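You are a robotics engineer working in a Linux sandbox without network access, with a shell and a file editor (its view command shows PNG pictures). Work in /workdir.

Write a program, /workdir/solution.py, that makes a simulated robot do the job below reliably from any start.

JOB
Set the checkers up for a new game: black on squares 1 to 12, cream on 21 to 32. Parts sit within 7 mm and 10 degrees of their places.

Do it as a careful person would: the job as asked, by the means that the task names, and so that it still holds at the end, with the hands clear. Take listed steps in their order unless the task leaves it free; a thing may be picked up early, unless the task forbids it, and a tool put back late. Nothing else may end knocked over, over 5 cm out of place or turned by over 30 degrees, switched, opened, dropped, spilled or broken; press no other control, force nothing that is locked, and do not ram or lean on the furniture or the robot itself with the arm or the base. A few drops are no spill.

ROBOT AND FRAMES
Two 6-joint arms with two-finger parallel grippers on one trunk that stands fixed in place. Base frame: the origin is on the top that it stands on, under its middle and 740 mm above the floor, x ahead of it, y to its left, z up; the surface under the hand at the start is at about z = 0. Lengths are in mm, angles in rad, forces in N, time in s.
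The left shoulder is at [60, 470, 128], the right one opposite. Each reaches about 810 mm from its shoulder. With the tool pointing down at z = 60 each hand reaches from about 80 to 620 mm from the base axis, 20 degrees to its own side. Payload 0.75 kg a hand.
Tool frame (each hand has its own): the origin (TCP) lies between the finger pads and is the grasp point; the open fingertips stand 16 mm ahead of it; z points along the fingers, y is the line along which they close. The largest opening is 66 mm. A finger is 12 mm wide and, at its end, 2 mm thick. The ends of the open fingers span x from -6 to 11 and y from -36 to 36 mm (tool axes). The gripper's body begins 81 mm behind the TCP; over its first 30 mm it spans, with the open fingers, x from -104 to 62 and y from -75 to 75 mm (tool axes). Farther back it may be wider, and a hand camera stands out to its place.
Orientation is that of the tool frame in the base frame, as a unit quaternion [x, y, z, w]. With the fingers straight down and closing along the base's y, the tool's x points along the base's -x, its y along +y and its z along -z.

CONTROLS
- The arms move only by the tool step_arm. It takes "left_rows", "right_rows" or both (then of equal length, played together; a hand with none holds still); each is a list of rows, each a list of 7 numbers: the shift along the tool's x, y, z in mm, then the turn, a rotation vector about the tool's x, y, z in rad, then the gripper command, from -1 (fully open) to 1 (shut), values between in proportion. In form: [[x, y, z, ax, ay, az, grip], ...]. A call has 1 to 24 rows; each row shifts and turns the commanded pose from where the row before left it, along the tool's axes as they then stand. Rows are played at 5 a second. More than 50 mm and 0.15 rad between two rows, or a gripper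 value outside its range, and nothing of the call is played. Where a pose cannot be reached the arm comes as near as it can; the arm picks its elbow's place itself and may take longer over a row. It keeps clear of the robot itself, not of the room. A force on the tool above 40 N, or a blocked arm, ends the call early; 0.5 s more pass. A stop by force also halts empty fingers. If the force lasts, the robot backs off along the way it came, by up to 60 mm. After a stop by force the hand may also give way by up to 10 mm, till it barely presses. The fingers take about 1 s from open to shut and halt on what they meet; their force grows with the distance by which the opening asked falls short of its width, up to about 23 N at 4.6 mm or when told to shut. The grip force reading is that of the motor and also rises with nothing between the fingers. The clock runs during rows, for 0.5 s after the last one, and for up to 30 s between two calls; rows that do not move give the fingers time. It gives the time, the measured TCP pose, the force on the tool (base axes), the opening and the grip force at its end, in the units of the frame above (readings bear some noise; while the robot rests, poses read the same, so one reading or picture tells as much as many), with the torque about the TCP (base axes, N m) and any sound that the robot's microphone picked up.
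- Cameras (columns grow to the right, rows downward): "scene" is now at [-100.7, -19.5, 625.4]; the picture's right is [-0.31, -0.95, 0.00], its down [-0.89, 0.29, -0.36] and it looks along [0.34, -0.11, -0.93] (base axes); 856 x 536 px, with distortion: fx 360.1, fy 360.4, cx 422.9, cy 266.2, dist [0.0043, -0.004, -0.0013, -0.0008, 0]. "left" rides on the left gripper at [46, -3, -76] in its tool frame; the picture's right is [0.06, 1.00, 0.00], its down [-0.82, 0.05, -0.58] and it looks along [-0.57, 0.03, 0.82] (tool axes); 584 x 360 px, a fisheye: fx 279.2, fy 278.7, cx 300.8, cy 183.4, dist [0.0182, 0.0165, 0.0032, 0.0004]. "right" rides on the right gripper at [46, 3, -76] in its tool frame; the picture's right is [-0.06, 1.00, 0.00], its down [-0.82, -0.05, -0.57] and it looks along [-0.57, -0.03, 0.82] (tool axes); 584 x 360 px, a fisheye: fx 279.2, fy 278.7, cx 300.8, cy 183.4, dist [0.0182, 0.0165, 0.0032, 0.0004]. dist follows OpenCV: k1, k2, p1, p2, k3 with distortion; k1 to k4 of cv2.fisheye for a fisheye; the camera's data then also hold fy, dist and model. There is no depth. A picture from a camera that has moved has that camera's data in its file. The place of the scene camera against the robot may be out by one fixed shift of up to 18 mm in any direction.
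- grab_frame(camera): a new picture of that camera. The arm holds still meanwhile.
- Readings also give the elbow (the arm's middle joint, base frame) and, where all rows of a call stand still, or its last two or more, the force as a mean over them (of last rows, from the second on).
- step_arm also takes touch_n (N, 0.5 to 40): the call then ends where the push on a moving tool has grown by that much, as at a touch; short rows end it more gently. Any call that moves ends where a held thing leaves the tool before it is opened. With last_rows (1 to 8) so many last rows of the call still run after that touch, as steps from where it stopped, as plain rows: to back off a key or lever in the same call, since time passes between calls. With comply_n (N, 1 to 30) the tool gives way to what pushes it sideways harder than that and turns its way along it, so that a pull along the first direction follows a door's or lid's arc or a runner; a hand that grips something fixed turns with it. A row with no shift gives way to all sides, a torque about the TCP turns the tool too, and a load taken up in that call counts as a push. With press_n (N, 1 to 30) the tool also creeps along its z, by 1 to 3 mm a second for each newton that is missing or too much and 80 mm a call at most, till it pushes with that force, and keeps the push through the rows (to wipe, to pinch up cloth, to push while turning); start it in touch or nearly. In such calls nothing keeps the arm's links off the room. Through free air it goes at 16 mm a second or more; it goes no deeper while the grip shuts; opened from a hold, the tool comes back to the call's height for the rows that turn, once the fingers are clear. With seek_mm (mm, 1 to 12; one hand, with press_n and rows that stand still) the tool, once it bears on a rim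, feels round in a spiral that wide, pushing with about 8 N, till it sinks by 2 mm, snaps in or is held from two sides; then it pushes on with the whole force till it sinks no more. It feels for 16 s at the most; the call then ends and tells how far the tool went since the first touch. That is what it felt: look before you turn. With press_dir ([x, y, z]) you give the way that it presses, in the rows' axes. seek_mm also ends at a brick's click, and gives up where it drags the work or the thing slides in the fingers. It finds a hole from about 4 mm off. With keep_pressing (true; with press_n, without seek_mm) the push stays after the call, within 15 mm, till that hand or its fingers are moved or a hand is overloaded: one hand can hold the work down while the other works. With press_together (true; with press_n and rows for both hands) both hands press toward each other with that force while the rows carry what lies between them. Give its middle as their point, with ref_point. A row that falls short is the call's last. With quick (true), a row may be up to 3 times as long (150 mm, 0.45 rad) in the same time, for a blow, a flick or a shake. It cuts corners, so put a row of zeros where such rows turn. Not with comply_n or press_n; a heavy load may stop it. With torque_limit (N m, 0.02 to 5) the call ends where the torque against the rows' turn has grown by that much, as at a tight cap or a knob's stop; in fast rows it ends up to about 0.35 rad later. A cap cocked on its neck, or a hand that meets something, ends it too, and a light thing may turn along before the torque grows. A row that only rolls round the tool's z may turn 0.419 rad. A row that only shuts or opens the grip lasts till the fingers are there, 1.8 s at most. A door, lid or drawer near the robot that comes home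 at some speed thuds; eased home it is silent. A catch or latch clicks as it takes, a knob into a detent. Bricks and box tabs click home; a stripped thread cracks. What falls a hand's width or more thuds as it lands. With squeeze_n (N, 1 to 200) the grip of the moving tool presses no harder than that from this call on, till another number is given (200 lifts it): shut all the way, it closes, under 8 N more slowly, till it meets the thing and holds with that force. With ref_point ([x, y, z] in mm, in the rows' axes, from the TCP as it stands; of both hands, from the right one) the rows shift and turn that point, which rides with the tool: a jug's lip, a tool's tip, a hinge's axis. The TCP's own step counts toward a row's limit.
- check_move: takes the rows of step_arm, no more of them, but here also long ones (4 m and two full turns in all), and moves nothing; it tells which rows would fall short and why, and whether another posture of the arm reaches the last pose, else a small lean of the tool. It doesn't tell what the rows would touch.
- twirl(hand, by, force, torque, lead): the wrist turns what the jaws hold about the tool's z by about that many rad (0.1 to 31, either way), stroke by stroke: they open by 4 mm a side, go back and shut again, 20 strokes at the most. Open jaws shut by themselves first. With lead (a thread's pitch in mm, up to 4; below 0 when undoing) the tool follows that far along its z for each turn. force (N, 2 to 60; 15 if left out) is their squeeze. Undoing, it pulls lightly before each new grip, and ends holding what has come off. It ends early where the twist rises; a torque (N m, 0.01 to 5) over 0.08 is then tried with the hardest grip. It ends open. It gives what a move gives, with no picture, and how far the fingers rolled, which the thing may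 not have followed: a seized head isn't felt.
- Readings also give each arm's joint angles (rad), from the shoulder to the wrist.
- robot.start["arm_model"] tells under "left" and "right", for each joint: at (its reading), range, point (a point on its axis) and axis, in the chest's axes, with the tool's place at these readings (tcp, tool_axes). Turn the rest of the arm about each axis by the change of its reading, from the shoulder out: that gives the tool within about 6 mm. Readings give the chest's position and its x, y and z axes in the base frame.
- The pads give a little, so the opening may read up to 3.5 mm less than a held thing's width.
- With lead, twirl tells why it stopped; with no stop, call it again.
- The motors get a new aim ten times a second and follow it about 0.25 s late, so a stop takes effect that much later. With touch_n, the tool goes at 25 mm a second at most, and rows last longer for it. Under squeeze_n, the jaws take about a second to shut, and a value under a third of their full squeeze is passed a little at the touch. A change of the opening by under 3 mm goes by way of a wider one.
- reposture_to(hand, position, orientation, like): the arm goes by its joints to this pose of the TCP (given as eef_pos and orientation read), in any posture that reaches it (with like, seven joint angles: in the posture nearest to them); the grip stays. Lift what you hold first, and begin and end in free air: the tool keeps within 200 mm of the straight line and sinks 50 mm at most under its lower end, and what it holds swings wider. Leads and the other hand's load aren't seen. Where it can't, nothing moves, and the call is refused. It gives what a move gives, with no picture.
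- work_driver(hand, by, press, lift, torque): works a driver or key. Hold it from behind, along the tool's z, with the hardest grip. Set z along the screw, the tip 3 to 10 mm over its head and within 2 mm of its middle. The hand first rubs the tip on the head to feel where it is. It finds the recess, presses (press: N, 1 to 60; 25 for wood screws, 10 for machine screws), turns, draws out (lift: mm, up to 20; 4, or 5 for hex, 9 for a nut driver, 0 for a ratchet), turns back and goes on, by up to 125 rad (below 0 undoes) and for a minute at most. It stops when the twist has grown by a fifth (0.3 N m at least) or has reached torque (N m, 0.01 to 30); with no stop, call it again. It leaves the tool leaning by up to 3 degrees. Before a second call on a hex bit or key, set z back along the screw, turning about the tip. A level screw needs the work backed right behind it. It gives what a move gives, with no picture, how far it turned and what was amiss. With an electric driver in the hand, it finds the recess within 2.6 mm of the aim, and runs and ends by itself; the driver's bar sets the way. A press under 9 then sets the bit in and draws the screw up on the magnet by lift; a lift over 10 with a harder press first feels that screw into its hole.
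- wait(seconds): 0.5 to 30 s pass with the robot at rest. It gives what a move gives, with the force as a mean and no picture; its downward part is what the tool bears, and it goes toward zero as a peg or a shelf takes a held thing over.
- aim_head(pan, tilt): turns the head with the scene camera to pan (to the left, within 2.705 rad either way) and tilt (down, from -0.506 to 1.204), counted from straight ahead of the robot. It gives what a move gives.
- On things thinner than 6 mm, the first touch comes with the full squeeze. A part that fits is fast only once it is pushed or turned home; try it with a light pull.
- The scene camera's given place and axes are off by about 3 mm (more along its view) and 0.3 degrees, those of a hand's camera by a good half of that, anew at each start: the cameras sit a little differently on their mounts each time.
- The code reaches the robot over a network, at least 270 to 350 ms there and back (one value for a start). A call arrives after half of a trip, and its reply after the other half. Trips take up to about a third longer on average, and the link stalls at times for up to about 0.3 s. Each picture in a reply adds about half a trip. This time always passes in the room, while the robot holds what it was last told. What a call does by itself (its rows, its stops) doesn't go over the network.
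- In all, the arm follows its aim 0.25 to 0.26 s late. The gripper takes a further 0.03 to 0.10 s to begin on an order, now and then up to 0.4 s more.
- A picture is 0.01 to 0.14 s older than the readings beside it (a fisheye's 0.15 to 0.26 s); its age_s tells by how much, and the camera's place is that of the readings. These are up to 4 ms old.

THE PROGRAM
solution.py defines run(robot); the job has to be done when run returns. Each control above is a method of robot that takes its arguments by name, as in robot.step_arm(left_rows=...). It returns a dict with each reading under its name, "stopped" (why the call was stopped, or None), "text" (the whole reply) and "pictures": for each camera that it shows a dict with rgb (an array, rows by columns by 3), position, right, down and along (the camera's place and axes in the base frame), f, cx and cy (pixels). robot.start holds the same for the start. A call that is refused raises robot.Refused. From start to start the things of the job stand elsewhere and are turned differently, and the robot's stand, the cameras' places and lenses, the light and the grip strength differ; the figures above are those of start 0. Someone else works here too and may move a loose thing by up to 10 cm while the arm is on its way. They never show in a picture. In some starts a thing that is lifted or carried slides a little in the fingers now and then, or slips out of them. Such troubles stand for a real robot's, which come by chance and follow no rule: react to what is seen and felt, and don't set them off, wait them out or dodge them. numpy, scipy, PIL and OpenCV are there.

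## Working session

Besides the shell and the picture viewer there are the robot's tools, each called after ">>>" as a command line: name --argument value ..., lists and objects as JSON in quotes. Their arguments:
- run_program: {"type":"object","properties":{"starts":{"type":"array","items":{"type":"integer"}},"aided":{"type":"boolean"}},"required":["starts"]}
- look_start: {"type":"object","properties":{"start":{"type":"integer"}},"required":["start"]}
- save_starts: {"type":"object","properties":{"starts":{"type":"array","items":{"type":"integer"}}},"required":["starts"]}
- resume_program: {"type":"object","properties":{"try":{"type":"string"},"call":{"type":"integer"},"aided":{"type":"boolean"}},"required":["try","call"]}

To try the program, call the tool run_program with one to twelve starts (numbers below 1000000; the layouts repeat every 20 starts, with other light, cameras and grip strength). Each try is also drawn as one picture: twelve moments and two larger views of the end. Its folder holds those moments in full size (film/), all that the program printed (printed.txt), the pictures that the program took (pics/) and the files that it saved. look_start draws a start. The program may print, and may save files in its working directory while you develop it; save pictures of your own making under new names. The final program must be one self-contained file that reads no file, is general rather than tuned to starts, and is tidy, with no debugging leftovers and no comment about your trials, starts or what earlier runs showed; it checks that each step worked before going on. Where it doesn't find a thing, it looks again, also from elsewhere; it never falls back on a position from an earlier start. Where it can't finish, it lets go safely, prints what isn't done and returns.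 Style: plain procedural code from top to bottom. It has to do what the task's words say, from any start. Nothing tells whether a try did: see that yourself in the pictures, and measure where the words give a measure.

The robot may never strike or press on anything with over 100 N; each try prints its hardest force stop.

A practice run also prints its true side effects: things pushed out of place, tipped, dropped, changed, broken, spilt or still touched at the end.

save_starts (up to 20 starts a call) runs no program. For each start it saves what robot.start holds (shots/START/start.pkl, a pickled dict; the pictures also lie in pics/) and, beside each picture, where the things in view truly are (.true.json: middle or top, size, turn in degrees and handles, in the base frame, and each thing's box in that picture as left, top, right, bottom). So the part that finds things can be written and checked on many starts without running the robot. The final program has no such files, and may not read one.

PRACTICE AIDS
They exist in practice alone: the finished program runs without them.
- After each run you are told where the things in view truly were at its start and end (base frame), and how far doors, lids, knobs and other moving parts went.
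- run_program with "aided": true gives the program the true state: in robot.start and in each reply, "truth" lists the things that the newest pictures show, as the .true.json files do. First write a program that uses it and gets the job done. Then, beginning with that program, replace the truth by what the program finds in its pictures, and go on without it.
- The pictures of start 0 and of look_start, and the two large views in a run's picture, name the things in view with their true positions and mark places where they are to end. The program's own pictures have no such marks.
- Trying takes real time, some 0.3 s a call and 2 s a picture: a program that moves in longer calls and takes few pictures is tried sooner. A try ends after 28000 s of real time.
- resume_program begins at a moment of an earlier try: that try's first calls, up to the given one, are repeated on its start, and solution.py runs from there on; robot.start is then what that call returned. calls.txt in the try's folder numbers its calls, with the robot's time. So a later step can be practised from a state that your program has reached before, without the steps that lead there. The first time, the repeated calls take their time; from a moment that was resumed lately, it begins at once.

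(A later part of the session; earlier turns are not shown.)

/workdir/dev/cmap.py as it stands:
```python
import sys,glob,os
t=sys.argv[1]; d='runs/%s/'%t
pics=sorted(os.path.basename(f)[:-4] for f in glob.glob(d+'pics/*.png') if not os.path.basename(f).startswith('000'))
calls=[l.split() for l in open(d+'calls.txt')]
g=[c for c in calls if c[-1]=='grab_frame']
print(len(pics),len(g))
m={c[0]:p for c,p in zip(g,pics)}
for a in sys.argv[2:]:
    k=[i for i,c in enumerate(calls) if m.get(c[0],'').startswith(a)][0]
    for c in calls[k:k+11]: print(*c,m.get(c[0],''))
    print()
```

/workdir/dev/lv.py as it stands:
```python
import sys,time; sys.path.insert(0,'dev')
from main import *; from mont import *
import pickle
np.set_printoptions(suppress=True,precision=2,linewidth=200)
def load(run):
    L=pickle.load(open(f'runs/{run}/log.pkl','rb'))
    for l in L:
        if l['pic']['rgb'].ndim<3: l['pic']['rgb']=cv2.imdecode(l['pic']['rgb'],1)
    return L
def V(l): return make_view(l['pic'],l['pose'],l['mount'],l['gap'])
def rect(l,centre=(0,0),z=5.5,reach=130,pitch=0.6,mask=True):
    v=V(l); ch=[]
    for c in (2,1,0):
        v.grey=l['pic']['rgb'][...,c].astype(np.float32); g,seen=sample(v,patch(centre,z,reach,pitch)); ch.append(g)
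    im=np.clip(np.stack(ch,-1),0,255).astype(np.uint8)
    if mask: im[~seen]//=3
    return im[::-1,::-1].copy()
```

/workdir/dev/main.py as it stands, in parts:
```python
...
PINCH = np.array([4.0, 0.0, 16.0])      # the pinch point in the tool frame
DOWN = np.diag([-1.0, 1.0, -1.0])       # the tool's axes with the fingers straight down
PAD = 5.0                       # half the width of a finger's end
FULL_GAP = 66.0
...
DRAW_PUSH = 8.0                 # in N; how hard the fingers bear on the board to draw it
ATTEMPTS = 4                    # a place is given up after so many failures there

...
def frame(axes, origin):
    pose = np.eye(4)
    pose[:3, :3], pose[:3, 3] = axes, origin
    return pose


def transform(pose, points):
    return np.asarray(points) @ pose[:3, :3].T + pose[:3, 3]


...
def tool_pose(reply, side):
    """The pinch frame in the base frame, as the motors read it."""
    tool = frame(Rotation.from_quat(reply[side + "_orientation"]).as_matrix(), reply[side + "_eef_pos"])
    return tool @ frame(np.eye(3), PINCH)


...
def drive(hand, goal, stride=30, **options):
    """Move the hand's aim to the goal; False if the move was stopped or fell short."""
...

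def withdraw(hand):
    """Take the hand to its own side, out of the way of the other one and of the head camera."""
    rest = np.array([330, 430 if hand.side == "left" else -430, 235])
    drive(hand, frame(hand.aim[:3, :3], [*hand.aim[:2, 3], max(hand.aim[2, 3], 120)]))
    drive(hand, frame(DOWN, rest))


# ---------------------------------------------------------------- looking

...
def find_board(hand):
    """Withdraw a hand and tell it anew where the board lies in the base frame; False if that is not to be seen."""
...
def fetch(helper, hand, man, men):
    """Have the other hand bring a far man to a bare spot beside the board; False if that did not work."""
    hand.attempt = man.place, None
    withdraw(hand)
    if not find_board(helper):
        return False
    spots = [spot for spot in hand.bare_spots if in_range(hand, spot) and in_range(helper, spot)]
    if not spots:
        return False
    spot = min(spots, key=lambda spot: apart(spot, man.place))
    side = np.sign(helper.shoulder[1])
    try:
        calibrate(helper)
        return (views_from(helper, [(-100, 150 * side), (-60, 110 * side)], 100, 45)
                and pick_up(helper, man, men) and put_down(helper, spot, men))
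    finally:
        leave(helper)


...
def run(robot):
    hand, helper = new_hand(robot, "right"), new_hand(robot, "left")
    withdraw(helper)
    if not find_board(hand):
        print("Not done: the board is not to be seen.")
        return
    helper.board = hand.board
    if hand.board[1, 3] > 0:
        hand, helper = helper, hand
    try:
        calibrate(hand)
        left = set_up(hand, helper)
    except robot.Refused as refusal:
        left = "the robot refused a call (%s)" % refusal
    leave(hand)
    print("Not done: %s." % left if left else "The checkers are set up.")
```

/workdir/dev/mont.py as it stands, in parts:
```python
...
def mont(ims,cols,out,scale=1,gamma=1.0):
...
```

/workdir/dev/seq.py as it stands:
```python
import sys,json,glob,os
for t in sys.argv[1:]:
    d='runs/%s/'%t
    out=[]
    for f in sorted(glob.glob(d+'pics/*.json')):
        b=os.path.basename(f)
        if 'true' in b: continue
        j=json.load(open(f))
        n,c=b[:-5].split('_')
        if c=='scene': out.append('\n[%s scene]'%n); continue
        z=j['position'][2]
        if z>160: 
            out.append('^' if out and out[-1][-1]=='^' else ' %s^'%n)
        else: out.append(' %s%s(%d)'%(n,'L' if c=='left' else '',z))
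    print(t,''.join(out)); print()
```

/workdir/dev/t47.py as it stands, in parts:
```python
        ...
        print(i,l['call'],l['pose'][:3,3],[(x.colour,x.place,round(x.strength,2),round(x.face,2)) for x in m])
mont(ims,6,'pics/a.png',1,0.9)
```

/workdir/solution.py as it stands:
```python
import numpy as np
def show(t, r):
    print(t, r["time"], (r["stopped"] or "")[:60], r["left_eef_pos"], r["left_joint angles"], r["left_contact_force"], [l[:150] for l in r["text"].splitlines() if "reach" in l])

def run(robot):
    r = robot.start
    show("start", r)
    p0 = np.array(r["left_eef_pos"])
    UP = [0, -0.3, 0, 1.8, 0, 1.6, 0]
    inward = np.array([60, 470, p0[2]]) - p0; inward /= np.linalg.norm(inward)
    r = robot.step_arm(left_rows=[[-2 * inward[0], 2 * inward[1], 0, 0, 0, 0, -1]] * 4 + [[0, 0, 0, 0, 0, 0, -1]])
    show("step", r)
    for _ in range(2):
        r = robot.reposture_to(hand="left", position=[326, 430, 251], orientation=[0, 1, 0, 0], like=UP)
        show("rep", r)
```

```bash
cd /workdir && python - <<'EOF'
s=open('dev/main.py').read()
old=s[s.index('def withdraw(hand):'):s.index('# ---------------------------------------------------------------- looking')]
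new='''def fold(hand, goal):
    """Take the hand to the goal by the arm's joints, with the elbow up."""
    try:
        reply = hand.robot.reposture_to(hand=hand.side, position=transform(goal, -PINCH).tolist(), like=ELBOW_UP,
                                        orientation=Rotation.from_matrix(goal[:3, :3]).as_quat().tolist())
    except hand.robot.Refused:
        return
    hand.read = tool_pose(reply, hand.side)
    hand.aim = goal if is_at(hand, goal) else hand.read


def is_at(hand, goal):
    return np.linalg.norm((hand.read - goal)[:3, 3]) < 40


def withdraw(hand):
    """Take the hand to its own side, out of the way of the other one and of the head camera; False if it is not there.

    A straight move cannot bend an elbow that is stretched past straight; then the arm goes by its joints.
    """
    rest = frame(DOWN, [330, 430 if hand.side == "left" else -430, 235])
    drive(hand, frame(hand.aim[:3, :3], [*hand.aim[:2, 3], max(hand.aim[2, 3], 120)]))
    drive(hand, rest)
    for _ in range(ATTEMPTS):
        if not is_at(hand, rest) and hand.read[2, 3] > 90:
            fold(hand, rest)
    return is_at(hand, rest)


'''
s=s.replace(old,new)
s=s.replace('''PAD = 5.0  ''','''ELBOW_UP = [0.0, -0.3, 0.0, 1.8, 0.0, 1.6, 0.0]     # the joint angles of an arm at rest
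PAD = 5.0  ''',1)
s=s.replace("ATTEMPTS = 4                    # a place is given up after so many failures there","ATTEMPTS = 4                    # a step is given up after so many failures")
s=s.replace('''    hand.attempt = man.place, None
    withdraw(hand)
    if not find_board(helper):
        return False
''','''    hand.attempt = man.place, None
    if not (withdraw(hand) and find_board(helper)):
        return False
''')
s=s.replace('''    withdraw(helper)
    if not find_board(hand):
        print("Not done: the board is not to be seen.")
        return
''','''    if not withdraw(helper):
        print("The left arm does not withdraw; it may be in the way.")
    if not find_board(hand):
        print("Not done: the board is not to be seen.")
        return
''')
open('dev/main.py','w').write(s)
EOF
diff dev/main_v7.py dev/main.py; awk 'length>120' dev/main.py; cp dev/main.py solution.py; python -m pyflakes solution.py 2>/dev/null; python -c "import solution"
```

```text
33a34
> ELBOW_UP = [0.0, -0.3, 0.0, 1.8, 0.0, 1.6, 0.0]     # the joint angles of an arm at rest
43c44
< ATTEMPTS = 4                    # a place is given up after so many failures there
---
> ATTEMPTS = 4                    # a step is given up after so many failures
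566a568,582
> def fold(hand, goal):
>     """Take the hand to the goal by the arm's joints, with the elbow up."""
>     try:
>         reply = hand.robot.reposture_to(hand=hand.side, position=transform(goal, -PINCH).tolist(), like=ELBOW_UP,
>                                         orientation=Rotation.from_matrix(goal[:3, :3]).as_quat().tolist())
>     except hand.robot.Refused:
>         return
>     hand.read = tool_pose(reply, hand.side)
>     hand.aim = goal if is_at(hand, goal) else hand.read
> 
> 
> def is_at(hand, goal):
>     return np.linalg.norm((hand.read - goal)[:3, 3]) < 40
> 
> 
568,569c584,588
<     """Take the hand to its own side, out of the way of the other one and of the head camera."""
<     rest = np.array([330, 430 if hand.side == "left" else -430, 235])
---
>     """Take the hand to its own side, out of the way of the other one and of the head camera; False if it is not there.
> 
>     A straight move cannot bend an elbow that is stretched past straight; then the arm goes by its joints.
>     """
>     rest = frame(DOWN, [330, 430 if hand.side == "left" else -430, 235])
571c590,594
<     drive(hand, frame(DOWN, rest))
---
>     drive(hand, rest)
>     for _ in range(ATTEMPTS):
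>         if not is_at(hand, rest) and hand.read[2, 3] > 90:
>             fold(hand, rest)
>     return is_at(hand, rest)
909,910c932
<     withdraw(hand)
<     if not find_board(helper):
---
>     if not (withdraw(hand) and find_board(helper)):
1007c1029,1030
<     withdraw(helper)
---
>     if not withdraw(helper):
>         print("The left arm does not withdraw; it may be in the way.")
```

>>> run_program --starts '[253]'

```text
start 253: the program ran to its end; ended at 490 s after 378 calls; force stops 1, the hardest at 40 N; side effects: none; picture: runs/061_start253/film.png
truly, at the start (base frame, mm): checker middle [351.0, -262.0, 21.0], turned 4.0 degrees; checker middle [351.0, -206.0, 21.0], turned -68.0 degrees; checker middle [351.0, -151.0, 21.0], turned -33.0 degrees; checker middle [351.0, -95.0, 21.0], turned -170.0 degrees; checker middle [323.0, -179.0, 21.0], turned -28.0 degrees; checker middle [323.0, -123.0, 21.0], turned 18.0 degrees; checker middle [324.0, -68.0, 21.0], turned 91.0 degrees; checker middle [156.0, -234.0, 21.0], turned 104.0 degrees; checker middle [157.0, -179.0, 21.0], turned -132.0 degrees; checker middle [158.0, -123.0, 21.0], turned -86.0 degrees; checker middle [158.0, -68.0, 21.0], turned -5.0 degrees; checker middle [184.0, -262.0, 21.0], turned -61.0 degrees; checker middle [184.0, -151.0, 21.0], turned -107.0 degrees; checker middle [212.0, -179.0, 21.0], turned -17.0 degrees; checker middle [214.0, -68.0, 21.0], turned -79.0 degrees; checker middle [270.0, -234.0, 21.0], turned -128.0 degrees
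truly, at the end (base frame, mm): checker middle [351.0, -273.0, 21.0], turned 4.0 degrees; checker middle [352.0, -218.0, 21.0], turned -68.0 degrees; checker middle [353.0, -162.0, 21.0], turned -33.0 degrees; checker middle [353.0, -107.0, 21.0], turned -171.0 degrees; checker middle [325.0, -190.0, 21.0], turned -28.0 degrees; checker middle [325.0, -134.0, 21.0], turned 17.0 degrees; checker middle [326.0, -79.0, 21.0], turned 91.0 degrees; checker middle [157.0, -243.0, 21.0], turned 103.0 degrees; checker middle [159.0, -188.0, 21.0], turned -132.0 degrees; checker middle [160.0, -132.0, 21.0], turned -86.0 degrees; checker middle [160.0, -77.0, 21.0], turned -6.0 degrees; checker middle [184.0, -271.0, 21.0], turned -62.0 degrees; checker middle [185.0, -160.0, 21.0], turned -107.0 degrees; checker middle [214.0, -188.0, 21.0], turned -17.0 degrees; checker middle [216.0, -78.0, 21.0], turned -80.0 degrees; checker middle [297.0, -272.0, 21.0], turned -38.0 degrees
The checkers are set up.
```

```bash
cd /workdir && cmp solution.py dev/main.py && echo same && cp dev/main.py dev/main_v8.py && ls runs | tail -5 && python dev/verify.py 061 && head -8 runs/061_start253/calls.txt && cat dev/verify.py
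```

```text
same
058_start253
059_start253
060_start219
060_start253
061_start253
061_start253 views 8 men 24 wrong [] max from print 3.4, from lattice 2.5 min face 0.25 board moved 10 mm -0.6 deg surveys 3
1 1.1 s step_arm
2 2.7 s step_arm
3 5.7 s reposture_to
4 7.0 s step_arm
5 8.7 s step_arm
6 9.0 s grab_frame
7 10.4 s check_move
8 13.2 s step_arm
exec(open('dev/lv.py').read())
import glob,json,re
def loadpic(f):
    p=json.load(open(f[:-4]+'.json')); p['rgb']=cv2.imread(f)[...,::-1].copy(); return p
def board_of(f):
    p=loadpic(f); v=make_view(p,np.linalg.inv(frame(np.eye(3),[300,0,-TABLE]))@camera_pose(p))
    if not lock_on(v,450,90,2000): return None
    b=camera_pose(p)@np.linalg.inv(v.pose); return frame(turn(yaw_of(b)),[*b[:2,3],-TABLE])
def fusev(vs,z=5.5,reach=130,pitch=0.55):
    pts=patch((0,0),z,reach,pitch); acc=0; tot=1e-9
    for v in vs:
        ch=[]; keep=v.grey
        for c in (2,1,0):
            v.grey=v.picture['rgb'][...,c].astype(np.float32); g,seen=sample(v,pts); ch.append(g)
        v.grey=keep
        s=v.pose[:3,3]-pts; w=seen*(s[...,2]**2/(s**2).sum(-1))**16
        acc=acc+w[...,None]*np.stack(ch,-1); tot=tot+w
    return np.clip(acc/tot[...,None],0,255).astype(np.uint8)[::-1,::-1].copy()
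ims=[]
for d in sorted(sum([glob.glob('runs/%s_*'%r) for r in sys.argv[1:]],[])):
    sc=sorted(glob.glob(d+'/pics/*_scene.png'),key=lambda f:int(f.split('/')[-1].split('_')[0]))
    n=int(sc[-1].split('/')[-1].split('_')[0]); B=board_of(sc[-1]); B0=board_of(sc[1])
    fs=sorted([f for f in glob.glob(d+'/pics/*_right.png') if int(f.split('/')[-1].split('_')[0])>n],key=lambda f:int(f.split('/')[-1].split('_')[0]))[1:9]
    vs=[]
    for f in fs:
        p=loadpic(f)
        # nominal mount is good enough for masking the fingers
        R=Rotation.from_matrix(np.array([[-0.06,1,0],[-0.82,-0.05,-0.57],[-0.57,-0.03,0.82]]).T).as_matrix()
        v=make_view(p,np.linalg.inv(B)@camera_pose(p),frame(R,np.array([46,3,-76])-PINCH),66.)
        if lock_on(v,60,10,10): vs.append(v)
    men=find_men(vs,np.zeros(3),BOARD+5); facing=read_facing(vs,men)
    errs=[]; bad=[]; e2=[]
    for col in HOMES:
        for k in HOMES[col]:
            m=nearest(men,square_centre(k,facing),12)
            if m is None or m.colour!=col: bad.append(k)
            else: errs.append(apart(m.place,square_centre(k,facing))); e2.append(apart(m.place,square_centre(k,facing)+facing*np.array([0,2.8,0])))
    print(d[5:],'views',len(vs),'men',len(men),'wrong',bad,'max from print %.1f, from lattice %.1f'%(max(errs),max(e2)),'min face %.2f'%min(m.face for m in men if m.colour=='black'),
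          'board moved %.0f mm %.1f deg'%(apart(B[:3,3],B0[:3,3]),np.degrees(yaw_of(B)-yaw_of(B0))),'surveys',len(sc)-1)
    im=fusev(vs); cv2.putText(im,d.split('start')[1],(5,18),0,0.6,(0,255,255),2); ims.append(im)
for i in range(0,len(ims),6): mont(ims[i:i+6],3,'pics/v%d.png'%(i//6),1,0.6)
```

>>> run_program --starts '[260,261,262,263,264,265,266,267,268,269]'

```text
start 260: the program ran to its end; ended at 550 s after 450 calls; force stops 0; side effects: none; picture: runs/062_start260/film.png
truly, at the start (base frame, mm): checker middle [351.0, -262.0, 21.0], turned 4.0 degrees; checker middle [351.0, -206.0, 21.0], turned -68.0 degrees; checker middle [352.0, -151.0, 21.0], turned -33.0 degrees; checker middle [351.0, -95.0, 21.0], turned -170.0 degrees; checker middle [323.0, -178.0, 21.0], turned -28.0 degrees; checker middle [323.0, -123.0, 21.0], turned 18.0 degrees; checker middle [324.0, -68.0, 21.0], turned 91.0 degrees; checker middle [156.0, -234.0, 21.0], turned 104.0 degrees; checker middle [157.0, -178.0, 21.0], turned -132.0 degrees; checker middle [158.0, -123.0, 21.0], turned -86.0 degrees; checker middle [158.0, -68.0, 21.0], turned -5.0 degrees; checker middle [184.0, -262.0, 21.0], turned -61.0 degrees; checker middle [184.0, -151.0, 21.0], turned -107.0 degrees; checker middle [212.0, -178.0, 21.0], turned -17.0 degrees; checker middle [214.0, -68.0, 21.0], turned -79.0 degrees; checker middle [270.0, -234.0, 21.0], turned -128.0 degrees
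truly, at the end (base frame, mm): checker middle [354.0, -260.0, 21.0], turned 3.0 degrees; checker middle [355.0, -204.0, 21.0], turned -69.0 degrees; checker middle [357.0, -149.0, 21.0], turned -34.0 degrees; checker middle [357.0, -93.0, 21.0], turned -171.0 degrees; checker middle [328.0, -176.0, 21.0], turned -29.0 degrees; checker middle [329.0, -121.0, 21.0], turned 17.0 degrees; checker middle [330.0, -65.0, 21.0], turned 90.0 degrees; checker middle [160.0, -229.0, 21.0], turned 103.0 degrees; checker middle [162.0, -173.0, 21.0], turned -133.0 degrees; checker middle [164.0, -118.0, 21.0], turned -87.0 degrees; checker middle [164.0, -62.0, 21.0], turned -6.0 degrees; checker middle [187.0, -257.0, 21.0], turned -62.0 degrees; checker middle [189.0, -146.0, 21.0], turned -108.0 degrees; checker middle [217.0, -174.0, 21.0], turned -18.0 degrees; checker middle [220.0, -63.0, 21.0], turned -80.0 degrees; checker middle [299.0, -259.0, 21.0], turned -38.0 degrees
The checkers are set up.

start 261: the program ran to its end; ended at 508 s after 404 calls; force stops 0; side effects: none; picture: runs/062_start261/film.png
truly, at the start (base frame, mm): checker middle [351.0, -262.0, 21.0], turned 4.0 degrees; checker middle [351.0, -206.0, 21.0], turned -68.0 degrees; checker middle [351.0, -151.0, 21.0], turned -33.0 degrees; checker middle [351.0, -95.0, 21.0], turned -170.0 degrees; checker middle [323.0, -179.0, 21.0], turned -28.0 degrees; checker middle [323.0, -123.0, 21.0], turned 18.0 degrees; checker middle [324.0, -68.0, 21.0], turned 91.0 degrees; checker middle [156.0, -234.0, 21.0], turned 104.0 degrees; checker middle [157.0, -179.0, 21.0], turned -132.0 degrees; checker middle [158.0, -123.0, 21.0], turned -86.0 degrees; checker middle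 [158.0, -68.0, 21.0], turned -5.0 degrees; checker middle [184.0, -262.0, 21.0], turned -61.0 degrees; checker middle [184.0, -151.0, 21.0], turned -107.0 degrees; checker middle [212.0, -179.0, 21.0], turned -17.0 degrees; checker middle [214.0, -68.0, 21.0], turned -79.0 degrees; checker middle [270.0, -234.0, 21.0], turned -128.0 degrees
truly, at the end (base frame, mm): checker middle [351.0, -274.0, 21.0], turned 7.0 degrees; checker middle [348.0, -219.0, 21.0], turned -65.0 degrees; checker middle [346.0, -164.0, 21.0], turned -30.0 degrees; checker middle [343.0, -108.0, 21.0], turned -167.0 degrees; checker middle [319.0, -193.0, 21.0], turned -25.0 degrees; checker middle [316.0, -137.0, 21.0], turned 21.0 degrees; checker middle [314.0, -82.0, 21.0], turned 94.0 degrees; checker middle [155.0, -257.0, 21.0], turned 107.0 degrees; checker middle [153.0, -201.0, 21.0], turned -129.0 degrees; checker middle [151.0, -146.0, 21.0], turned -83.0 degrees; checker middle [148.0, -91.0, 21.0], turned -2.0 degrees; checker middle [184.0, -283.0, 21.0], turned -58.0 degrees; checker middle [178.0, -172.0, 21.0], turned -104.0 degrees; checker middle [208.0, -198.0, 21.0], turned -14.0 degrees; checker middle [204.0, -88.0, 21.0], turned -76.0 degrees; checker middle [294.0, -278.0, 21.0], turned -35.0 degrees
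The checkers are set up.

start 262: the program ran to its end; ended at 542 s after 425 calls; force stops 0; side effects: none; picture: runs/062_start262/film.png
truly, at the start (base frame, mm): checker middle [401.0, -262.0, 21.0], turned 4.0 degrees; checker middle [401.0, -206.0, 21.0], turned -68.0 degrees; checker middle [401.0, -151.0, 21.0], turned -33.0 degrees; checker middle [401.0, -96.0, 21.0], turned -170.0 degrees; checker middle [373.0, -179.0, 21.0], turned -28.0 degrees; checker middle [373.0, -123.0, 21.0], turned 18.0 degrees; checker middle [374.0, -68.0, 21.0], turned 91.0 degrees; checker middle [206.0, -234.0, 21.0], turned 104.0 degrees; checker middle [207.0, -179.0, 21.0], turned -132.0 degrees; checker middle [208.0, -123.0, 21.0], turned -86.0 degrees; checker middle [208.0, -68.0, 21.0], turned -5.0 degrees; checker middle [234.0, -262.0, 21.0], turned -61.0 degrees; checker middle [234.0, -151.0, 21.0], turned -107.0 degrees; checker middle [262.0, -179.0, 21.0], turned -17.0 degrees; checker middle [264.0, -68.0, 21.0], turned -79.0 degrees; checker middle [320.0, -234.0, 21.0], turned -128.0 degrees
truly, at the end (base frame, mm): checker middle [399.0, -261.0, 21.0], turned 3.0 degrees; checker middle [401.0, -205.0, 21.0], turned -69.0 degrees; checker middle [403.0, -150.0, 21.0], turned -34.0 degrees; checker middle [404.0, -94.0, 21.0], turned -172.0 degrees; checker middle [374.0, -177.0, 21.0], turned -29.0 degrees; checker middle [375.0, -121.0, 21.0], turned 16.0 degrees; checker middle [378.0, -66.0, 21.0], turned 90.0 degrees; checker middle [205.0, -227.0, 21.0], turned 102.0 degrees; checker middle [208.0, -172.0, 21.0], turned -133.0 degrees; checker middle [210.0, -117.0, 21.0], turned -87.0 degrees; checker middle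 [212.0, -61.0, 21.0], turned -7.0 degrees; checker middle [232.0, -256.0, 21.0], turned -63.0 degrees; checker middle [235.0, -145.0, 21.0], turned -108.0 degrees; checker middle [263.0, -174.0, 21.0], turned -18.0 degrees; checker middle [268.0, -63.0, 21.0], turned -81.0 degrees; checker middle [342.0, -261.0, 21.0], turned -38.0 degrees
The checkers are set up.

start 263: the program ran to its end; ended at 517 s after 404 calls; force stops 0; side effects: none; picture: runs/062_start263/film.png
truly, at the start (base frame, mm): checker middle [351.0, -262.0, 21.0], turned 4.0 degrees; checker middle [351.0, -206.0, 21.0], turned -68.0 degrees; checker middle [352.0, -151.0, 21.0], turned -33.0 degrees; checker middle [351.0, -95.0, 21.0], turned -170.0 degrees; checker middle [323.0, -178.0, 21.0], turned -28.0 degrees; checker middle [323.0, -123.0, 21.0], turned 18.0 degrees; checker middle [324.0, -68.0, 21.0], turned 91.0 degrees; checker middle [156.0, -234.0, 21.0], turned 104.0 degrees; checker middle [157.0, -178.0, 21.0], turned -132.0 degrees; checker middle [158.0, -123.0, 21.0], turned -86.0 degrees; checker middle [158.0, -68.0, 21.0], turned -5.0 degrees; checker middle [184.0, -262.0, 21.0], turned -61.0 degrees; checker middle [184.0, -151.0, 21.0], turned -107.0 degrees; checker middle [212.0, -178.0, 21.0], turned -17.0 degrees; checker middle [214.0, -68.0, 21.0], turned -79.0 degrees; checker middle [270.0, -234.0, 21.0], turned -128.0 degrees
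truly, at the end (base frame, mm): checker middle [348.0, -269.0, 21.0], turned 3.0 degrees; checker middle [349.0, -214.0, 21.0], turned -69.0 degrees; checker middle [351.0, -158.0, 21.0], turned -34.0 degrees; checker middle [351.0, -103.0, 21.0], turned -171.0 degrees; checker middle [322.0, -186.0, 21.0], turned -29.0 degrees; checker middle [323.0, -130.0, 21.0], turned 17.0 degrees; checker middle [324.0, -75.0, 21.0], turned 90.0 degrees; checker middle [154.0, -238.0, 21.0], turned 103.0 degrees; checker middle [156.0, -183.0, 21.0], turned -133.0 degrees; checker middle [158.0, -128.0, 21.0], turned -87.0 degrees; checker middle [158.0, -72.0, 21.0], turned -6.0 degrees; checker middle [181.0, -266.0, 21.0], turned -62.0 degrees; checker middle [183.0, -156.0, 21.0], turned -108.0 degrees; checker middle [211.0, -184.0, 21.0], turned -18.0 degrees; checker middle [215.0, -73.0, 21.0], turned -80.0 degrees; checker middle [293.0, -269.0, 21.0], turned -38.0 degrees
The checkers are set up.

start 264: the program ran to its end; ended at 485 s after 378 calls; force stops 0; side effects: none; picture: runs/062_start264/film.png
truly, at the start (base frame, mm): checker middle [351.0, -262.0, 21.0], turned 4.0 degrees; checker middle [351.0, -206.0, 21.0], turned -68.0 degrees; checker middle [351.0, -151.0, 21.0], turned -33.0 degrees; checker middle [351.0, -95.0, 21.0], turned -170.0 degrees; checker middle [323.0, -179.0, 21.0], turned -28.0 degrees; checker middle [323.0, -123.0, 21.0], turned 18.0 degrees; checker middle [324.0, -68.0, 21.0], turned 91.0 degrees; checker middle [156.0, -234.0, 21.0], turned 104.0 degrees; checker middle [157.0, -179.0, 21.0], turned -132.0 degrees; checker middle [158.0, -123.0, 21.0], turned -86.0 degrees; checker middle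 [158.0, -68.0, 21.0], turned -5.0 degrees; checker middle [184.0, -262.0, 21.0], turned -61.0 degrees; checker middle [184.0, -151.0, 21.0], turned -107.0 degrees; checker middle [212.0, -179.0, 21.0], turned -17.0 degrees; checker middle [214.0, -68.0, 21.0], turned -79.0 degrees; checker middle [270.0, -234.0, 21.0], turned -128.0 degrees
truly, at the end (base frame, mm): checker middle [346.0, -279.0, 21.0], turned 4.0 degrees; checker middle [346.0, -223.0, 21.0], turned -68.0 degrees; checker middle [348.0, -168.0, 21.0], turned -33.0 degrees; checker middle [348.0, -112.0, 21.0], turned -171.0 degrees; checker middle [319.0, -195.0, 21.0], turned -28.0 degrees; checker middle [320.0, -140.0, 21.0], turned 17.0 degrees; checker middle [321.0, -84.0, 21.0], turned 91.0 degrees; checker middle [152.0, -249.0, 21.0], turned 103.0 degrees; checker middle [153.0, -194.0, 21.0], turned -132.0 degrees; checker middle [154.0, -138.0, 21.0], turned -86.0 degrees; checker middle [155.0, -83.0, 21.0], turned -6.0 degrees; checker middle [179.0, -277.0, 21.0], turned -62.0 degrees; checker middle [180.0, -166.0, 21.0], turned -107.0 degrees; checker middle [208.0, -194.0, 21.0], turned -17.0 degrees; checker middle [211.0, -83.0, 21.0], turned -80.0 degrees; checker middle [289.0, -279.0, 21.0], turned -38.0 degrees
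The checkers are set up.

start 265: the program ran to its end; ended at 546 s after 409 calls; force stops 0; side effects: none; picture: runs/062_start265/film.png
truly, at the start (base frame, mm): checker middle [351.0, -262.0, 21.0], turned 4.0 degrees; checker middle [351.0, -206.0, 21.0], turned -68.0 degrees; checker middle [352.0, -151.0, 21.0], turned -33.0 degrees; checker middle [351.0, -95.0, 21.0], turned -170.0 degrees; checker middle [323.0, -178.0, 21.0], turned -28.0 degrees; checker middle [323.0, -123.0, 21.0], turned 18.0 degrees; checker middle [324.0, -68.0, 21.0], turned 91.0 degrees; checker middle [156.0, -234.0, 21.0], turned 104.0 degrees; checker middle [157.0, -178.0, 21.0], turned -132.0 degrees; checker middle [158.0, -123.0, 21.0], turned -86.0 degrees; checker middle [158.0, -68.0, 21.0], turned -5.0 degrees; checker middle [184.0, -262.0, 21.0], turned -61.0 degrees; checker middle [184.0, -151.0, 21.0], turned -107.0 degrees; checker middle [212.0, -178.0, 21.0], turned -17.0 degrees; checker middle [214.0, -68.0, 21.0], turned -79.0 degrees; checker middle [270.0, -234.0, 21.0], turned -128.0 degrees
truly, at the end (base frame, mm): checker middle [354.0, -262.0, 21.0], turned 5.0 degrees; checker middle [353.0, -206.0, 21.0], turned -67.0 degrees; checker middle [353.0, -151.0, 21.0], turned -32.0 degrees; checker middle [352.0, -96.0, 21.0], turned -169.0 degrees; checker middle [325.0, -179.0, 21.0], turned -27.0 degrees; checker middle [324.0, -124.0, 21.0], turned 19.0 degrees; checker middle [324.0, -68.0, 21.0], turned 92.0 degrees; checker middle [159.0, -237.0, 21.0], turned 105.0 degrees; checker middle [159.0, -181.0, 21.0], turned -131.0 degrees; checker middle [159.0, -126.0, 21.0], turned -85.0 degrees; checker middle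 [158.0, -70.0, 21.0], turned -5.0 degrees; checker middle [186.0, -264.0, 21.0], turned -61.0 degrees; checker middle [185.0, -153.0, 21.0], turned -106.0 degrees; checker middle [214.0, -180.0, 21.0], turned -16.0 degrees; checker middle [214.0, -70.0, 21.0], turned -78.0 degrees; checker middle [298.0, -263.0, 21.0], turned -36.0 degrees
The checkers are set up.

start 266: the program ran to its end; ended at 576 s after 433 calls; force stops 0; side effects: none; picture: runs/062_start266/film.png
truly, at the start (base frame, mm): checker middle [351.0, -262.0, 21.0], turned 4.0 degrees; checker middle [351.0, -206.0, 21.0], turned -68.0 degrees; checker middle [351.0, -151.0, 21.0], turned -33.0 degrees; checker middle [351.0, -95.0, 21.0], turned -170.0 degrees; checker middle [323.0, -179.0, 21.0], turned -28.0 degrees; checker middle [323.0, -123.0, 21.0], turned 18.0 degrees; checker middle [324.0, -68.0, 21.0], turned 91.0 degrees; checker middle [156.0, -234.0, 21.0], turned 104.0 degrees; checker middle [157.0, -179.0, 21.0], turned -132.0 degrees; checker middle [158.0, -123.0, 21.0], turned -86.0 degrees; checker middle [158.0, -68.0, 21.0], turned -5.0 degrees; checker middle [184.0, -262.0, 21.0], turned -61.0 degrees; checker middle [184.0, -151.0, 21.0], turned -107.0 degrees; checker middle [212.0, -179.0, 21.0], turned -17.0 degrees; checker middle [214.0, -68.0, 21.0], turned -79.0 degrees; checker middle [270.0, -234.0, 21.0], turned -128.0 degrees
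truly, at the end (base frame, mm): checker middle [351.0, -265.0, 21.0], turned 5.0 degrees; checker middle [351.0, -210.0, 21.0], turned -67.0 degrees; checker middle [351.0, -155.0, 21.0], turned -32.0 degrees; checker middle [350.0, -99.0, 21.0], turned -170.0 degrees; checker middle [323.0, -182.0, 21.0], turned -27.0 degrees; checker middle [323.0, -127.0, 21.0], turned 18.0 degrees; checker middle [323.0, -72.0, 21.0], turned 92.0 degrees; checker middle [156.0, -239.0, 21.0], turned 104.0 degrees; checker middle [157.0, -184.0, 21.0], turned -131.0 degrees; checker middle [157.0, -128.0, 21.0], turned -85.0 degrees; checker middle [157.0, -73.0, 21.0], turned -5.0 degrees; checker middle [184.0, -266.0, 21.0], turned -61.0 degrees; checker middle [183.0, -156.0, 21.0], turned -106.0 degrees; checker middle [212.0, -183.0, 21.0], turned -16.0 degrees; checker middle [213.0, -72.0, 21.0], turned -79.0 degrees; checker middle [294.0, -268.0, 21.0], turned -34.0 degrees
The checkers are set up.

start 267: the program ran to its end; ended at 474 s after 380 calls; force stops 0; side effects: none; picture: runs/062_start267/film.png
truly, at the start (base frame, mm): checker middle [351.0, -312.0, 21.0], turned 4.0 degrees; checker middle [351.0, -256.0, 21.0], turned -68.0 degrees; checker middle [351.0, -201.0, 21.0], turned -33.0 degrees; checker middle [351.0, -145.0, 21.0], turned -170.0 degrees; checker middle [323.0, -229.0, 21.0], turned -28.0 degrees; checker middle [323.0, -173.0, 21.0], turned 18.0 degrees; checker middle [324.0, -118.0, 21.0], turned 91.0 degrees; checker middle [156.0, -284.0, 21.0], turned 104.0 degrees; checker middle [157.0, -229.0, 21.0], turned -132.0 degrees; checker middle [158.0, -173.0, 21.0], turned -86.0 degrees; checker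 middle [158.0, -118.0, 21.0], turned -5.0 degrees; checker middle [184.0, -312.0, 21.0], turned -61.0 degrees; checker middle [184.0, -201.0, 21.0], turned -107.0 degrees; checker middle [212.0, -229.0, 21.0], turned -17.0 degrees; checker middle [214.0, -118.0, 21.0], turned -79.0 degrees; checker middle [270.0, -284.0, 21.0], turned -128.0 degrees
truly, at the end (base frame, mm): checker middle [344.0, -309.0, 21.0], turned 3.0 degrees; checker middle [345.0, -253.0, 21.0], turned -69.0 degrees; checker middle [347.0, -198.0, 21.0], turned -34.0 degrees; checker middle [348.0, -143.0, 21.0], turned -171.0 degrees; checker middle [318.0, -225.0, 21.0], turned -29.0 degrees; checker middle [319.0, -170.0, 21.0], turned 16.0 degrees; checker middle [321.0, -114.0, 21.0], turned 90.0 degrees; checker middle [150.0, -276.0, 21.0], turned 102.0 degrees; checker middle [152.0, -221.0, 21.0], turned -133.0 degrees; checker middle [154.0, -166.0, 21.0], turned -87.0 degrees; checker middle [155.0, -110.0, 21.0], turned -7.0 degrees; checker middle [176.0, -305.0, 21.0], turned -63.0 degrees; checker middle [179.0, -194.0, 21.0], turned -108.0 degrees; checker middle [207.0, -222.0, 21.0], turned -18.0 degrees; checker middle [211.0, -112.0, 21.0], turned -80.0 degrees; checker middle [288.0, -308.0, 21.0], turned -38.0 degrees
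The checkers are set up.

start 268: the program ran to its end; ended at 603 s after 488 calls; force stops 0; side effects: none; picture: runs/062_start268/film.png
truly, at the start (base frame, mm): checker middle [351.0, -262.0, 21.0], turned 4.0 degrees; checker middle [351.0, -206.0, 21.0], turned -68.0 degrees; checker middle [351.0, -151.0, 21.0], turned -33.0 degrees; checker middle [351.0, -95.0, 21.0], turned -170.0 degrees; checker middle [323.0, -179.0, 21.0], turned -28.0 degrees; checker middle [323.0, -123.0, 21.0], turned 18.0 degrees; checker middle [324.0, -68.0, 21.0], turned 91.0 degrees; checker middle [156.0, -234.0, 21.0], turned 104.0 degrees; checker middle [157.0, -179.0, 21.0], turned -132.0 degrees; checker middle [158.0, -123.0, 21.0], turned -86.0 degrees; checker middle [158.0, -68.0, 21.0], turned -5.0 degrees; checker middle [184.0, -262.0, 21.0], turned -61.0 degrees; checker middle [184.0, -151.0, 21.0], turned -107.0 degrees; checker middle [212.0, -179.0, 21.0], turned -17.0 degrees; checker middle [214.0, -68.0, 21.0], turned -79.0 degrees; checker middle [270.0, -234.0, 21.0], turned -128.0 degrees
truly, at the end (base frame, mm): checker middle [354.0, -285.0, 21.0], turned 6.0 degrees; checker middle [353.0, -229.0, 21.0], turned -66.0 degrees; checker middle [352.0, -174.0, 21.0], turned -31.0 degrees; checker middle [349.0, -119.0, 21.0], turned -168.0 degrees; checker middle [324.0, -203.0, 21.0], turned -26.0 degrees; checker middle [322.0, -147.0, 21.0], turned 20.0 degrees; checker middle [321.0, -92.0, 21.0], turned 93.0 degrees; checker middle [159.0, -263.0, 21.0], turned 106.0 degrees; checker middle [159.0, -208.0, 21.0], turned -130.0 degrees; checker middle [157.0, -153.0, 21.0], turned -84.0 degrees; checker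 middle [155.0, -97.0, 21.0], turned -4.0 degrees; checker middle [187.0, -290.0, 21.0], turned -60.0 degrees; checker middle [184.0, -179.0, 21.0], turned -105.0 degrees; checker middle [213.0, -206.0, 21.0], turned -15.0 degrees; checker middle [211.0, -95.0, 21.0], turned -77.0 degrees; checker middle [300.0, -288.0, 21.0], turned -35.0 degrees
The checkers are set up.

start 269: the program ran to its end; ended at 464 s after 384 calls; force stops 0; side effects: none; picture: runs/062_start269/film.png
truly, at the start (base frame, mm): checker middle [351.0, -262.0, 21.0], turned 4.0 degrees; checker middle [351.0, -206.0, 21.0], turned -68.0 degrees; checker middle [352.0, -151.0, 21.0], turned -33.0 degrees; checker middle [351.0, -95.0, 21.0], turned -170.0 degrees; checker middle [323.0, -178.0, 21.0], turned -28.0 degrees; checker middle [323.0, -123.0, 21.0], turned 18.0 degrees; checker middle [324.0, -68.0, 21.0], turned 91.0 degrees; checker middle [156.0, -234.0, 21.0], turned 104.0 degrees; checker middle [157.0, -178.0, 21.0], turned -132.0 degrees; checker middle [158.0, -123.0, 21.0], turned -86.0 degrees; checker middle [158.0, -68.0, 21.0], turned -5.0 degrees; checker middle [184.0, -262.0, 21.0], turned -61.0 degrees; checker middle [184.0, -151.0, 21.0], turned -107.0 degrees; checker middle [212.0, -178.0, 21.0], turned -17.0 degrees; checker middle [214.0, -68.0, 21.0], turned -79.0 degrees; checker middle [270.0, -234.0, 21.0], turned -128.0 degrees
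truly, at the end (base frame, mm): checker middle [362.0, -249.0, 21.0], turned 3.0 degrees; checker middle [363.0, -194.0, 21.0], turned -69.0 degrees; checker middle [365.0, -138.0, 21.0], turned -34.0 degrees; checker middle [365.0, -83.0, 21.0], turned -171.0 degrees; checker middle [336.0, -165.0, 21.0], turned -29.0 degrees; checker middle [337.0, -110.0, 21.0], turned 17.0 degrees; checker middle [339.0, -54.0, 21.0], turned 90.0 degrees; checker middle [168.0, -217.0, 21.0], turned 103.0 degrees; checker middle [170.0, -162.0, 21.0], turned -133.0 degrees; checker middle [172.0, -106.0, 21.0], turned -87.0 degrees; checker middle [173.0, -51.0, 21.0], turned -6.0 degrees; checker middle [195.0, -245.0, 21.0], turned -62.0 degrees; checker middle [197.0, -135.0, 21.0], turned -108.0 degrees; checker middle [225.0, -163.0, 21.0], turned -18.0 degrees; checker middle [229.0, -52.0, 21.0], turned -80.0 degrees; checker middle [306.0, -249.0, 21.0], turned -39.0 degrees
The checkers are set up.
```

```bash
cd /workdir && python dev/verify.py 062; python dev/seq.py 062_start260 062_start261 062_start262 062_start263 062_start265 062_start266 062_start268 | sed 's/([0-9]*)//g'
```

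```text
062_start260 views 8 men 24 wrong [] max from print 3.5, from lattice 2.2 min face 0.26 board moved 6 mm -0.9 deg surveys 5
062_start261 views 8 men 24 wrong [] max from print 3.6, from lattice 2.3 min face 0.22 board moved 18 mm 3.0 deg surveys 3
062_start262 views 8 men 24 wrong [] max from print 3.5, from lattice 2.6 min face 0.23 board moved 4 mm -1.6 deg surveys 4
062_start263 views 8 men 24 wrong [] max from print 3.7, from lattice 4.0 min face 0.28 board moved 6 mm -1.0 deg surveys 3
062_start264 views 8 men 24 wrong [] max from print 3.5, from lattice 3.0 min face 0.22 board moved 17 mm -0.5 deg surveys 3
062_start265 views 8 men 24 wrong [] max from print 4.0, from lattice 2.9 min face 0.25 board moved 2 mm 0.8 deg surveys 3
062_start266 views 8 men 24 wrong [] max from print 3.4, from lattice 3.1 min face 0.24 board moved 4 mm 0.4 deg surveys 4
062_start267 views 8 men 24 wrong [] max from print 3.6, from lattice 3.0 min face 0.28 board moved 7 mm -1.4 deg surveys 3
062_start268 views 8 men 24 wrong [] max from print 3.6, from lattice 2.7 min face 0.19 board moved 27 mm 1.8 deg surveys 5
062_start269 views 8 men 24 wrong [] max from print 3.6, from lattice 2.8 min face 0.31 board moved 19 mm -1.2 deg surveys 3
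062_start260  000^^
[000 scene]
[006 scene] 009^^^^^^^^^^ 044 050 061 068 077 080 086 097 105 114 117 122 134 140 149 153 159 170 178 186 189 195 205 213 219 222 229 239 246 254 257 263 272 279 286 289 295 304 311 318
[322 scene] 325^^^^^^^^^ 353
[358 scene] 361^^^^^^^^^ 389
[395 scene] 398^^^^^^^^^^ 428 433 438 447 453 462
[465 scene] 468^^^^^^^^^

062_start261  000^^
[000 scene]
[006 scene] 009^^^^^^^^^^ 045 051 062 068 077 080 085 096 103 112 115 121 132 137 145 150 155 165 173 182 185 192 202 209 217 221 225 236 242 250 253 259 269 276 285 288 293 303 308 316 319 324 334 340 347
[351 scene] 354^^^^^^^^^ 382 387 392 401 408 415
[418 scene] 421^^^^^^^^^

062_start262  000^^
[000 scene]
[006 scene] 009^^^^^^^^^^ 043 047 053 064 071 081 085 091 103 110 119 123 129 140 147 155 160 165 177 184 192 195 202
[213 scene] 216^^^^^^^^^ 245 250 260 265 274 277 281 292 299 307 310 315 325 332 338 341 346 356 362 370
[373 scene] 376^^^^^^^^^ 404 409 413 422 428 435
[438 scene] 441^^^^^^^^^

062_start263  000^^
[000 scene]
[006 scene] 009^^^^^^^^^^ 045 051 062 069 079 082 088 099 106 113 117 123 133 140 148 151 157 168 173 182 187 192 202 210 217 220 225 235 242 249 253 258 268 274 282 285 290 301 307 314 317 322 332 338 346
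[349 scene] 352^^^^^^^^^ 380 385 390 399 406 414
[417 scene] 420^^^^^^^^^

062_start265  000^^
[000 scene]
[006 scene] 009^^^^^^^^^^ 045 050 061 068 077 080 085 097 104 113 116 121 133 140 149 152 158 169 176 184 189 194 205 213 221 224 229 239 246 253 257 262 273 279 287 290 295 306 313 320 323 330 339 346 354
[357 scene] 360^^^^^^^^^ 388 393 397 406 413 420
[423 scene] 426^^^^^^^^^

062_start266  000^^
[000 scene]
[006 scene] 009^^^^^^^^^^ 045 050 062 069 079 083 089 100 107 116 119 125 136 143
[150 scene] 153^^^^^^^^^ 183 187 199 205 214 217 223 234 240 248 251 256 266 272 279 282 288 297 304 311 314 320 330 337 344 347 354 364 371 378
[381 scene] 384^^^^^^^^^ 412 417 421 431 436 445
[448 scene] 451^^^^^^^^^

062_start268  000^^
[000 scene]
[006 scene] 009^^^^^^^^^^ 044 051 062 068 077 080 085 096 103 111 115 120 132 139 147 152 157 167 174 183 187 193 203 208^^^^^^^^^ 237 243 251
[254 scene] 257^^^^^^^^^ 286 291 301 307 316 319 324 335 341 349 352 357 367 373 381
[384 scene] 387^^^^^^^^^ 414 417 422 426 435 441 449
[452 scene] 455^^^^^^^^^ 482 484 486^
[501 scene] 504^^^^^^^^^ 531
```

View /workdir/pics/v0.png

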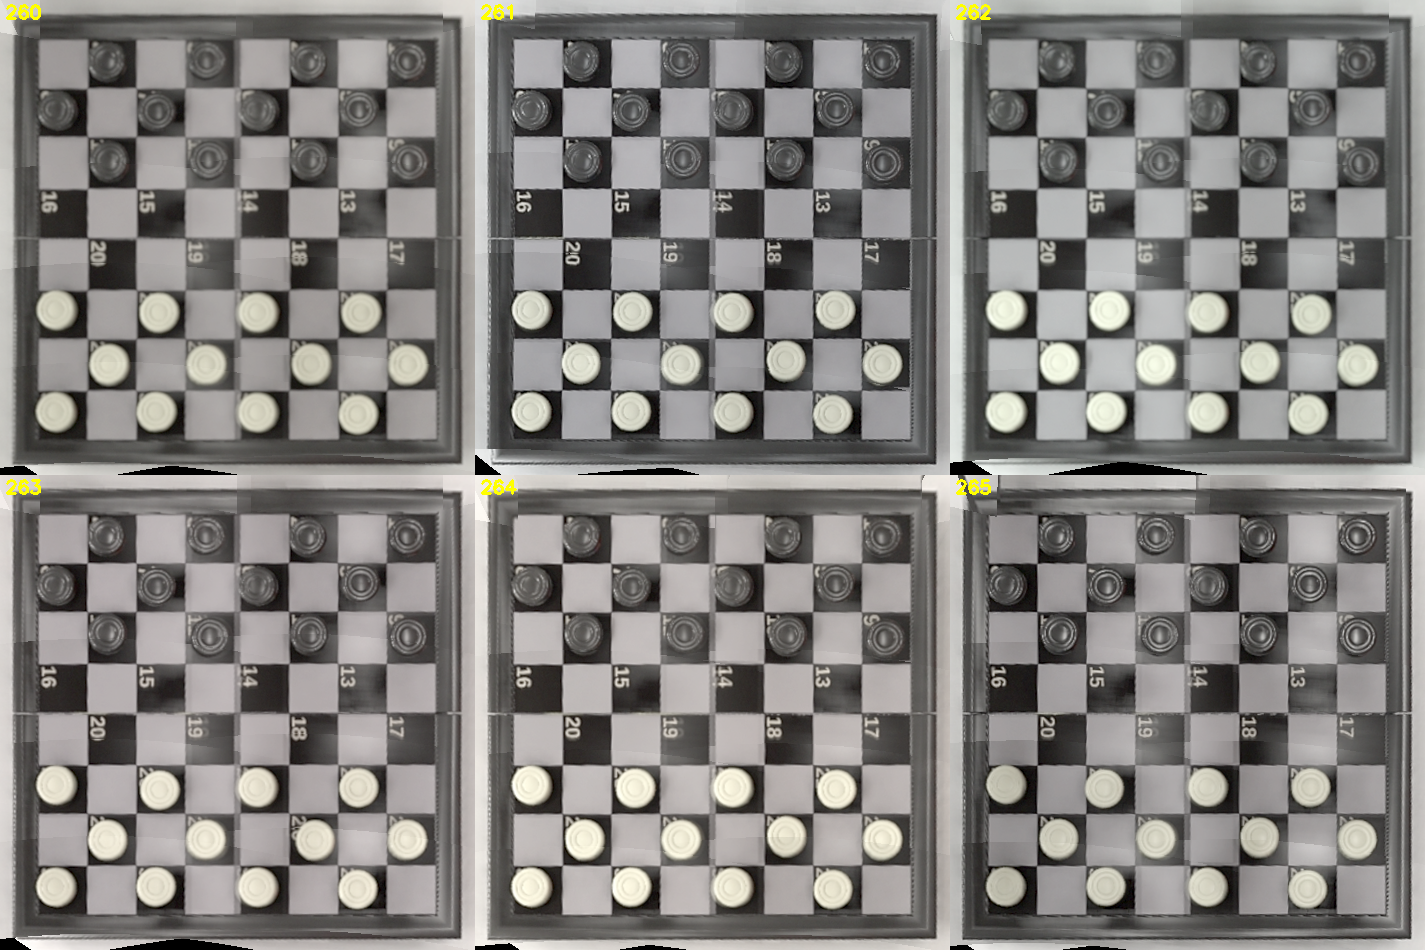

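View /workdir/pics/v1.png

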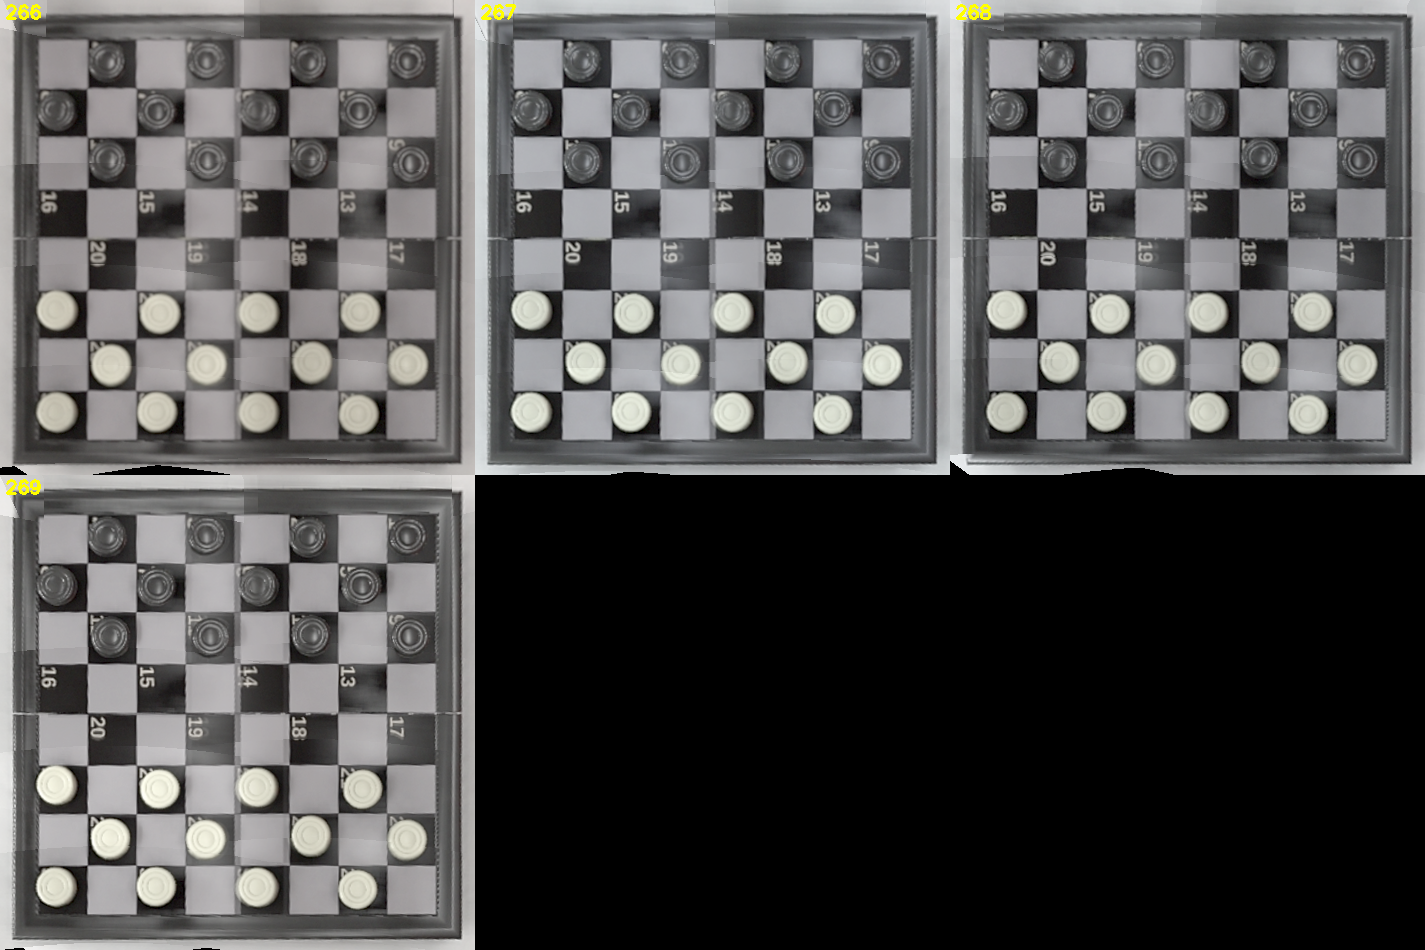

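```bash
cd /workdir && python - <<'EOF'
exec(open('dev/lv.py').read())
L=[('260','325'),('260','353'),('260','389'),('260','428'),('262','195'),('262','202'),('262','216'),('262','245'),('266','136'),('266','143'),('266','153'),('266','183'),('268','193'),('268','203'),('268','208'),('268','251')]
ims=[]
for s,n in L:
    im=cv2.imread('runs/062_start%s/pics/%s_right.png'%(s,n)); cv2.putText(im,s+' '+n,(5,22),0,0.8,(0,255,255),2); ims.append(im)
mont(ims,4,'pics/a.png',0.7,0.7)
EOF
for a in "062_start262 202" "062_start266 143" "062_start268 203"; do python dev/cmap.py $a | paste -sd' ' | sed 's/ s / /g; s/step_arm/S/g; s/check_move/C/g'; done
```

```text
90 90 173 219.0 grab_frame 202_right 174 220.6 S  175 221.8 S  176 223.1 S  177 226.3 S  178 228.2 S  179 229.8 S  180 231.1 S  181 232.7 S  182 236.3 S  183 236.7 grab_frame 213_scene 
91 91 119 153.6 grab_frame 143_right 120 155.6 S  121 157.3 S  122 158.6 S  123 160.3 S  124 163.5 S  125 164.0 grab_frame 150_scene 126 165.1 C  127 168.4 S  128 168.8 grab_frame 153_right 129 169.7 C  
112 112 175 217.1 grab_frame 203_right 176 219.0 S  177 219.3 C  178 221.5 S  179 221.8 grab_frame 208_right 180 222.4 C  181 224.4 S  182 224.7 grab_frame 211_right 183 225.3 C  184 226.7 S  185 227.0 grab_frame 214_right 
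```

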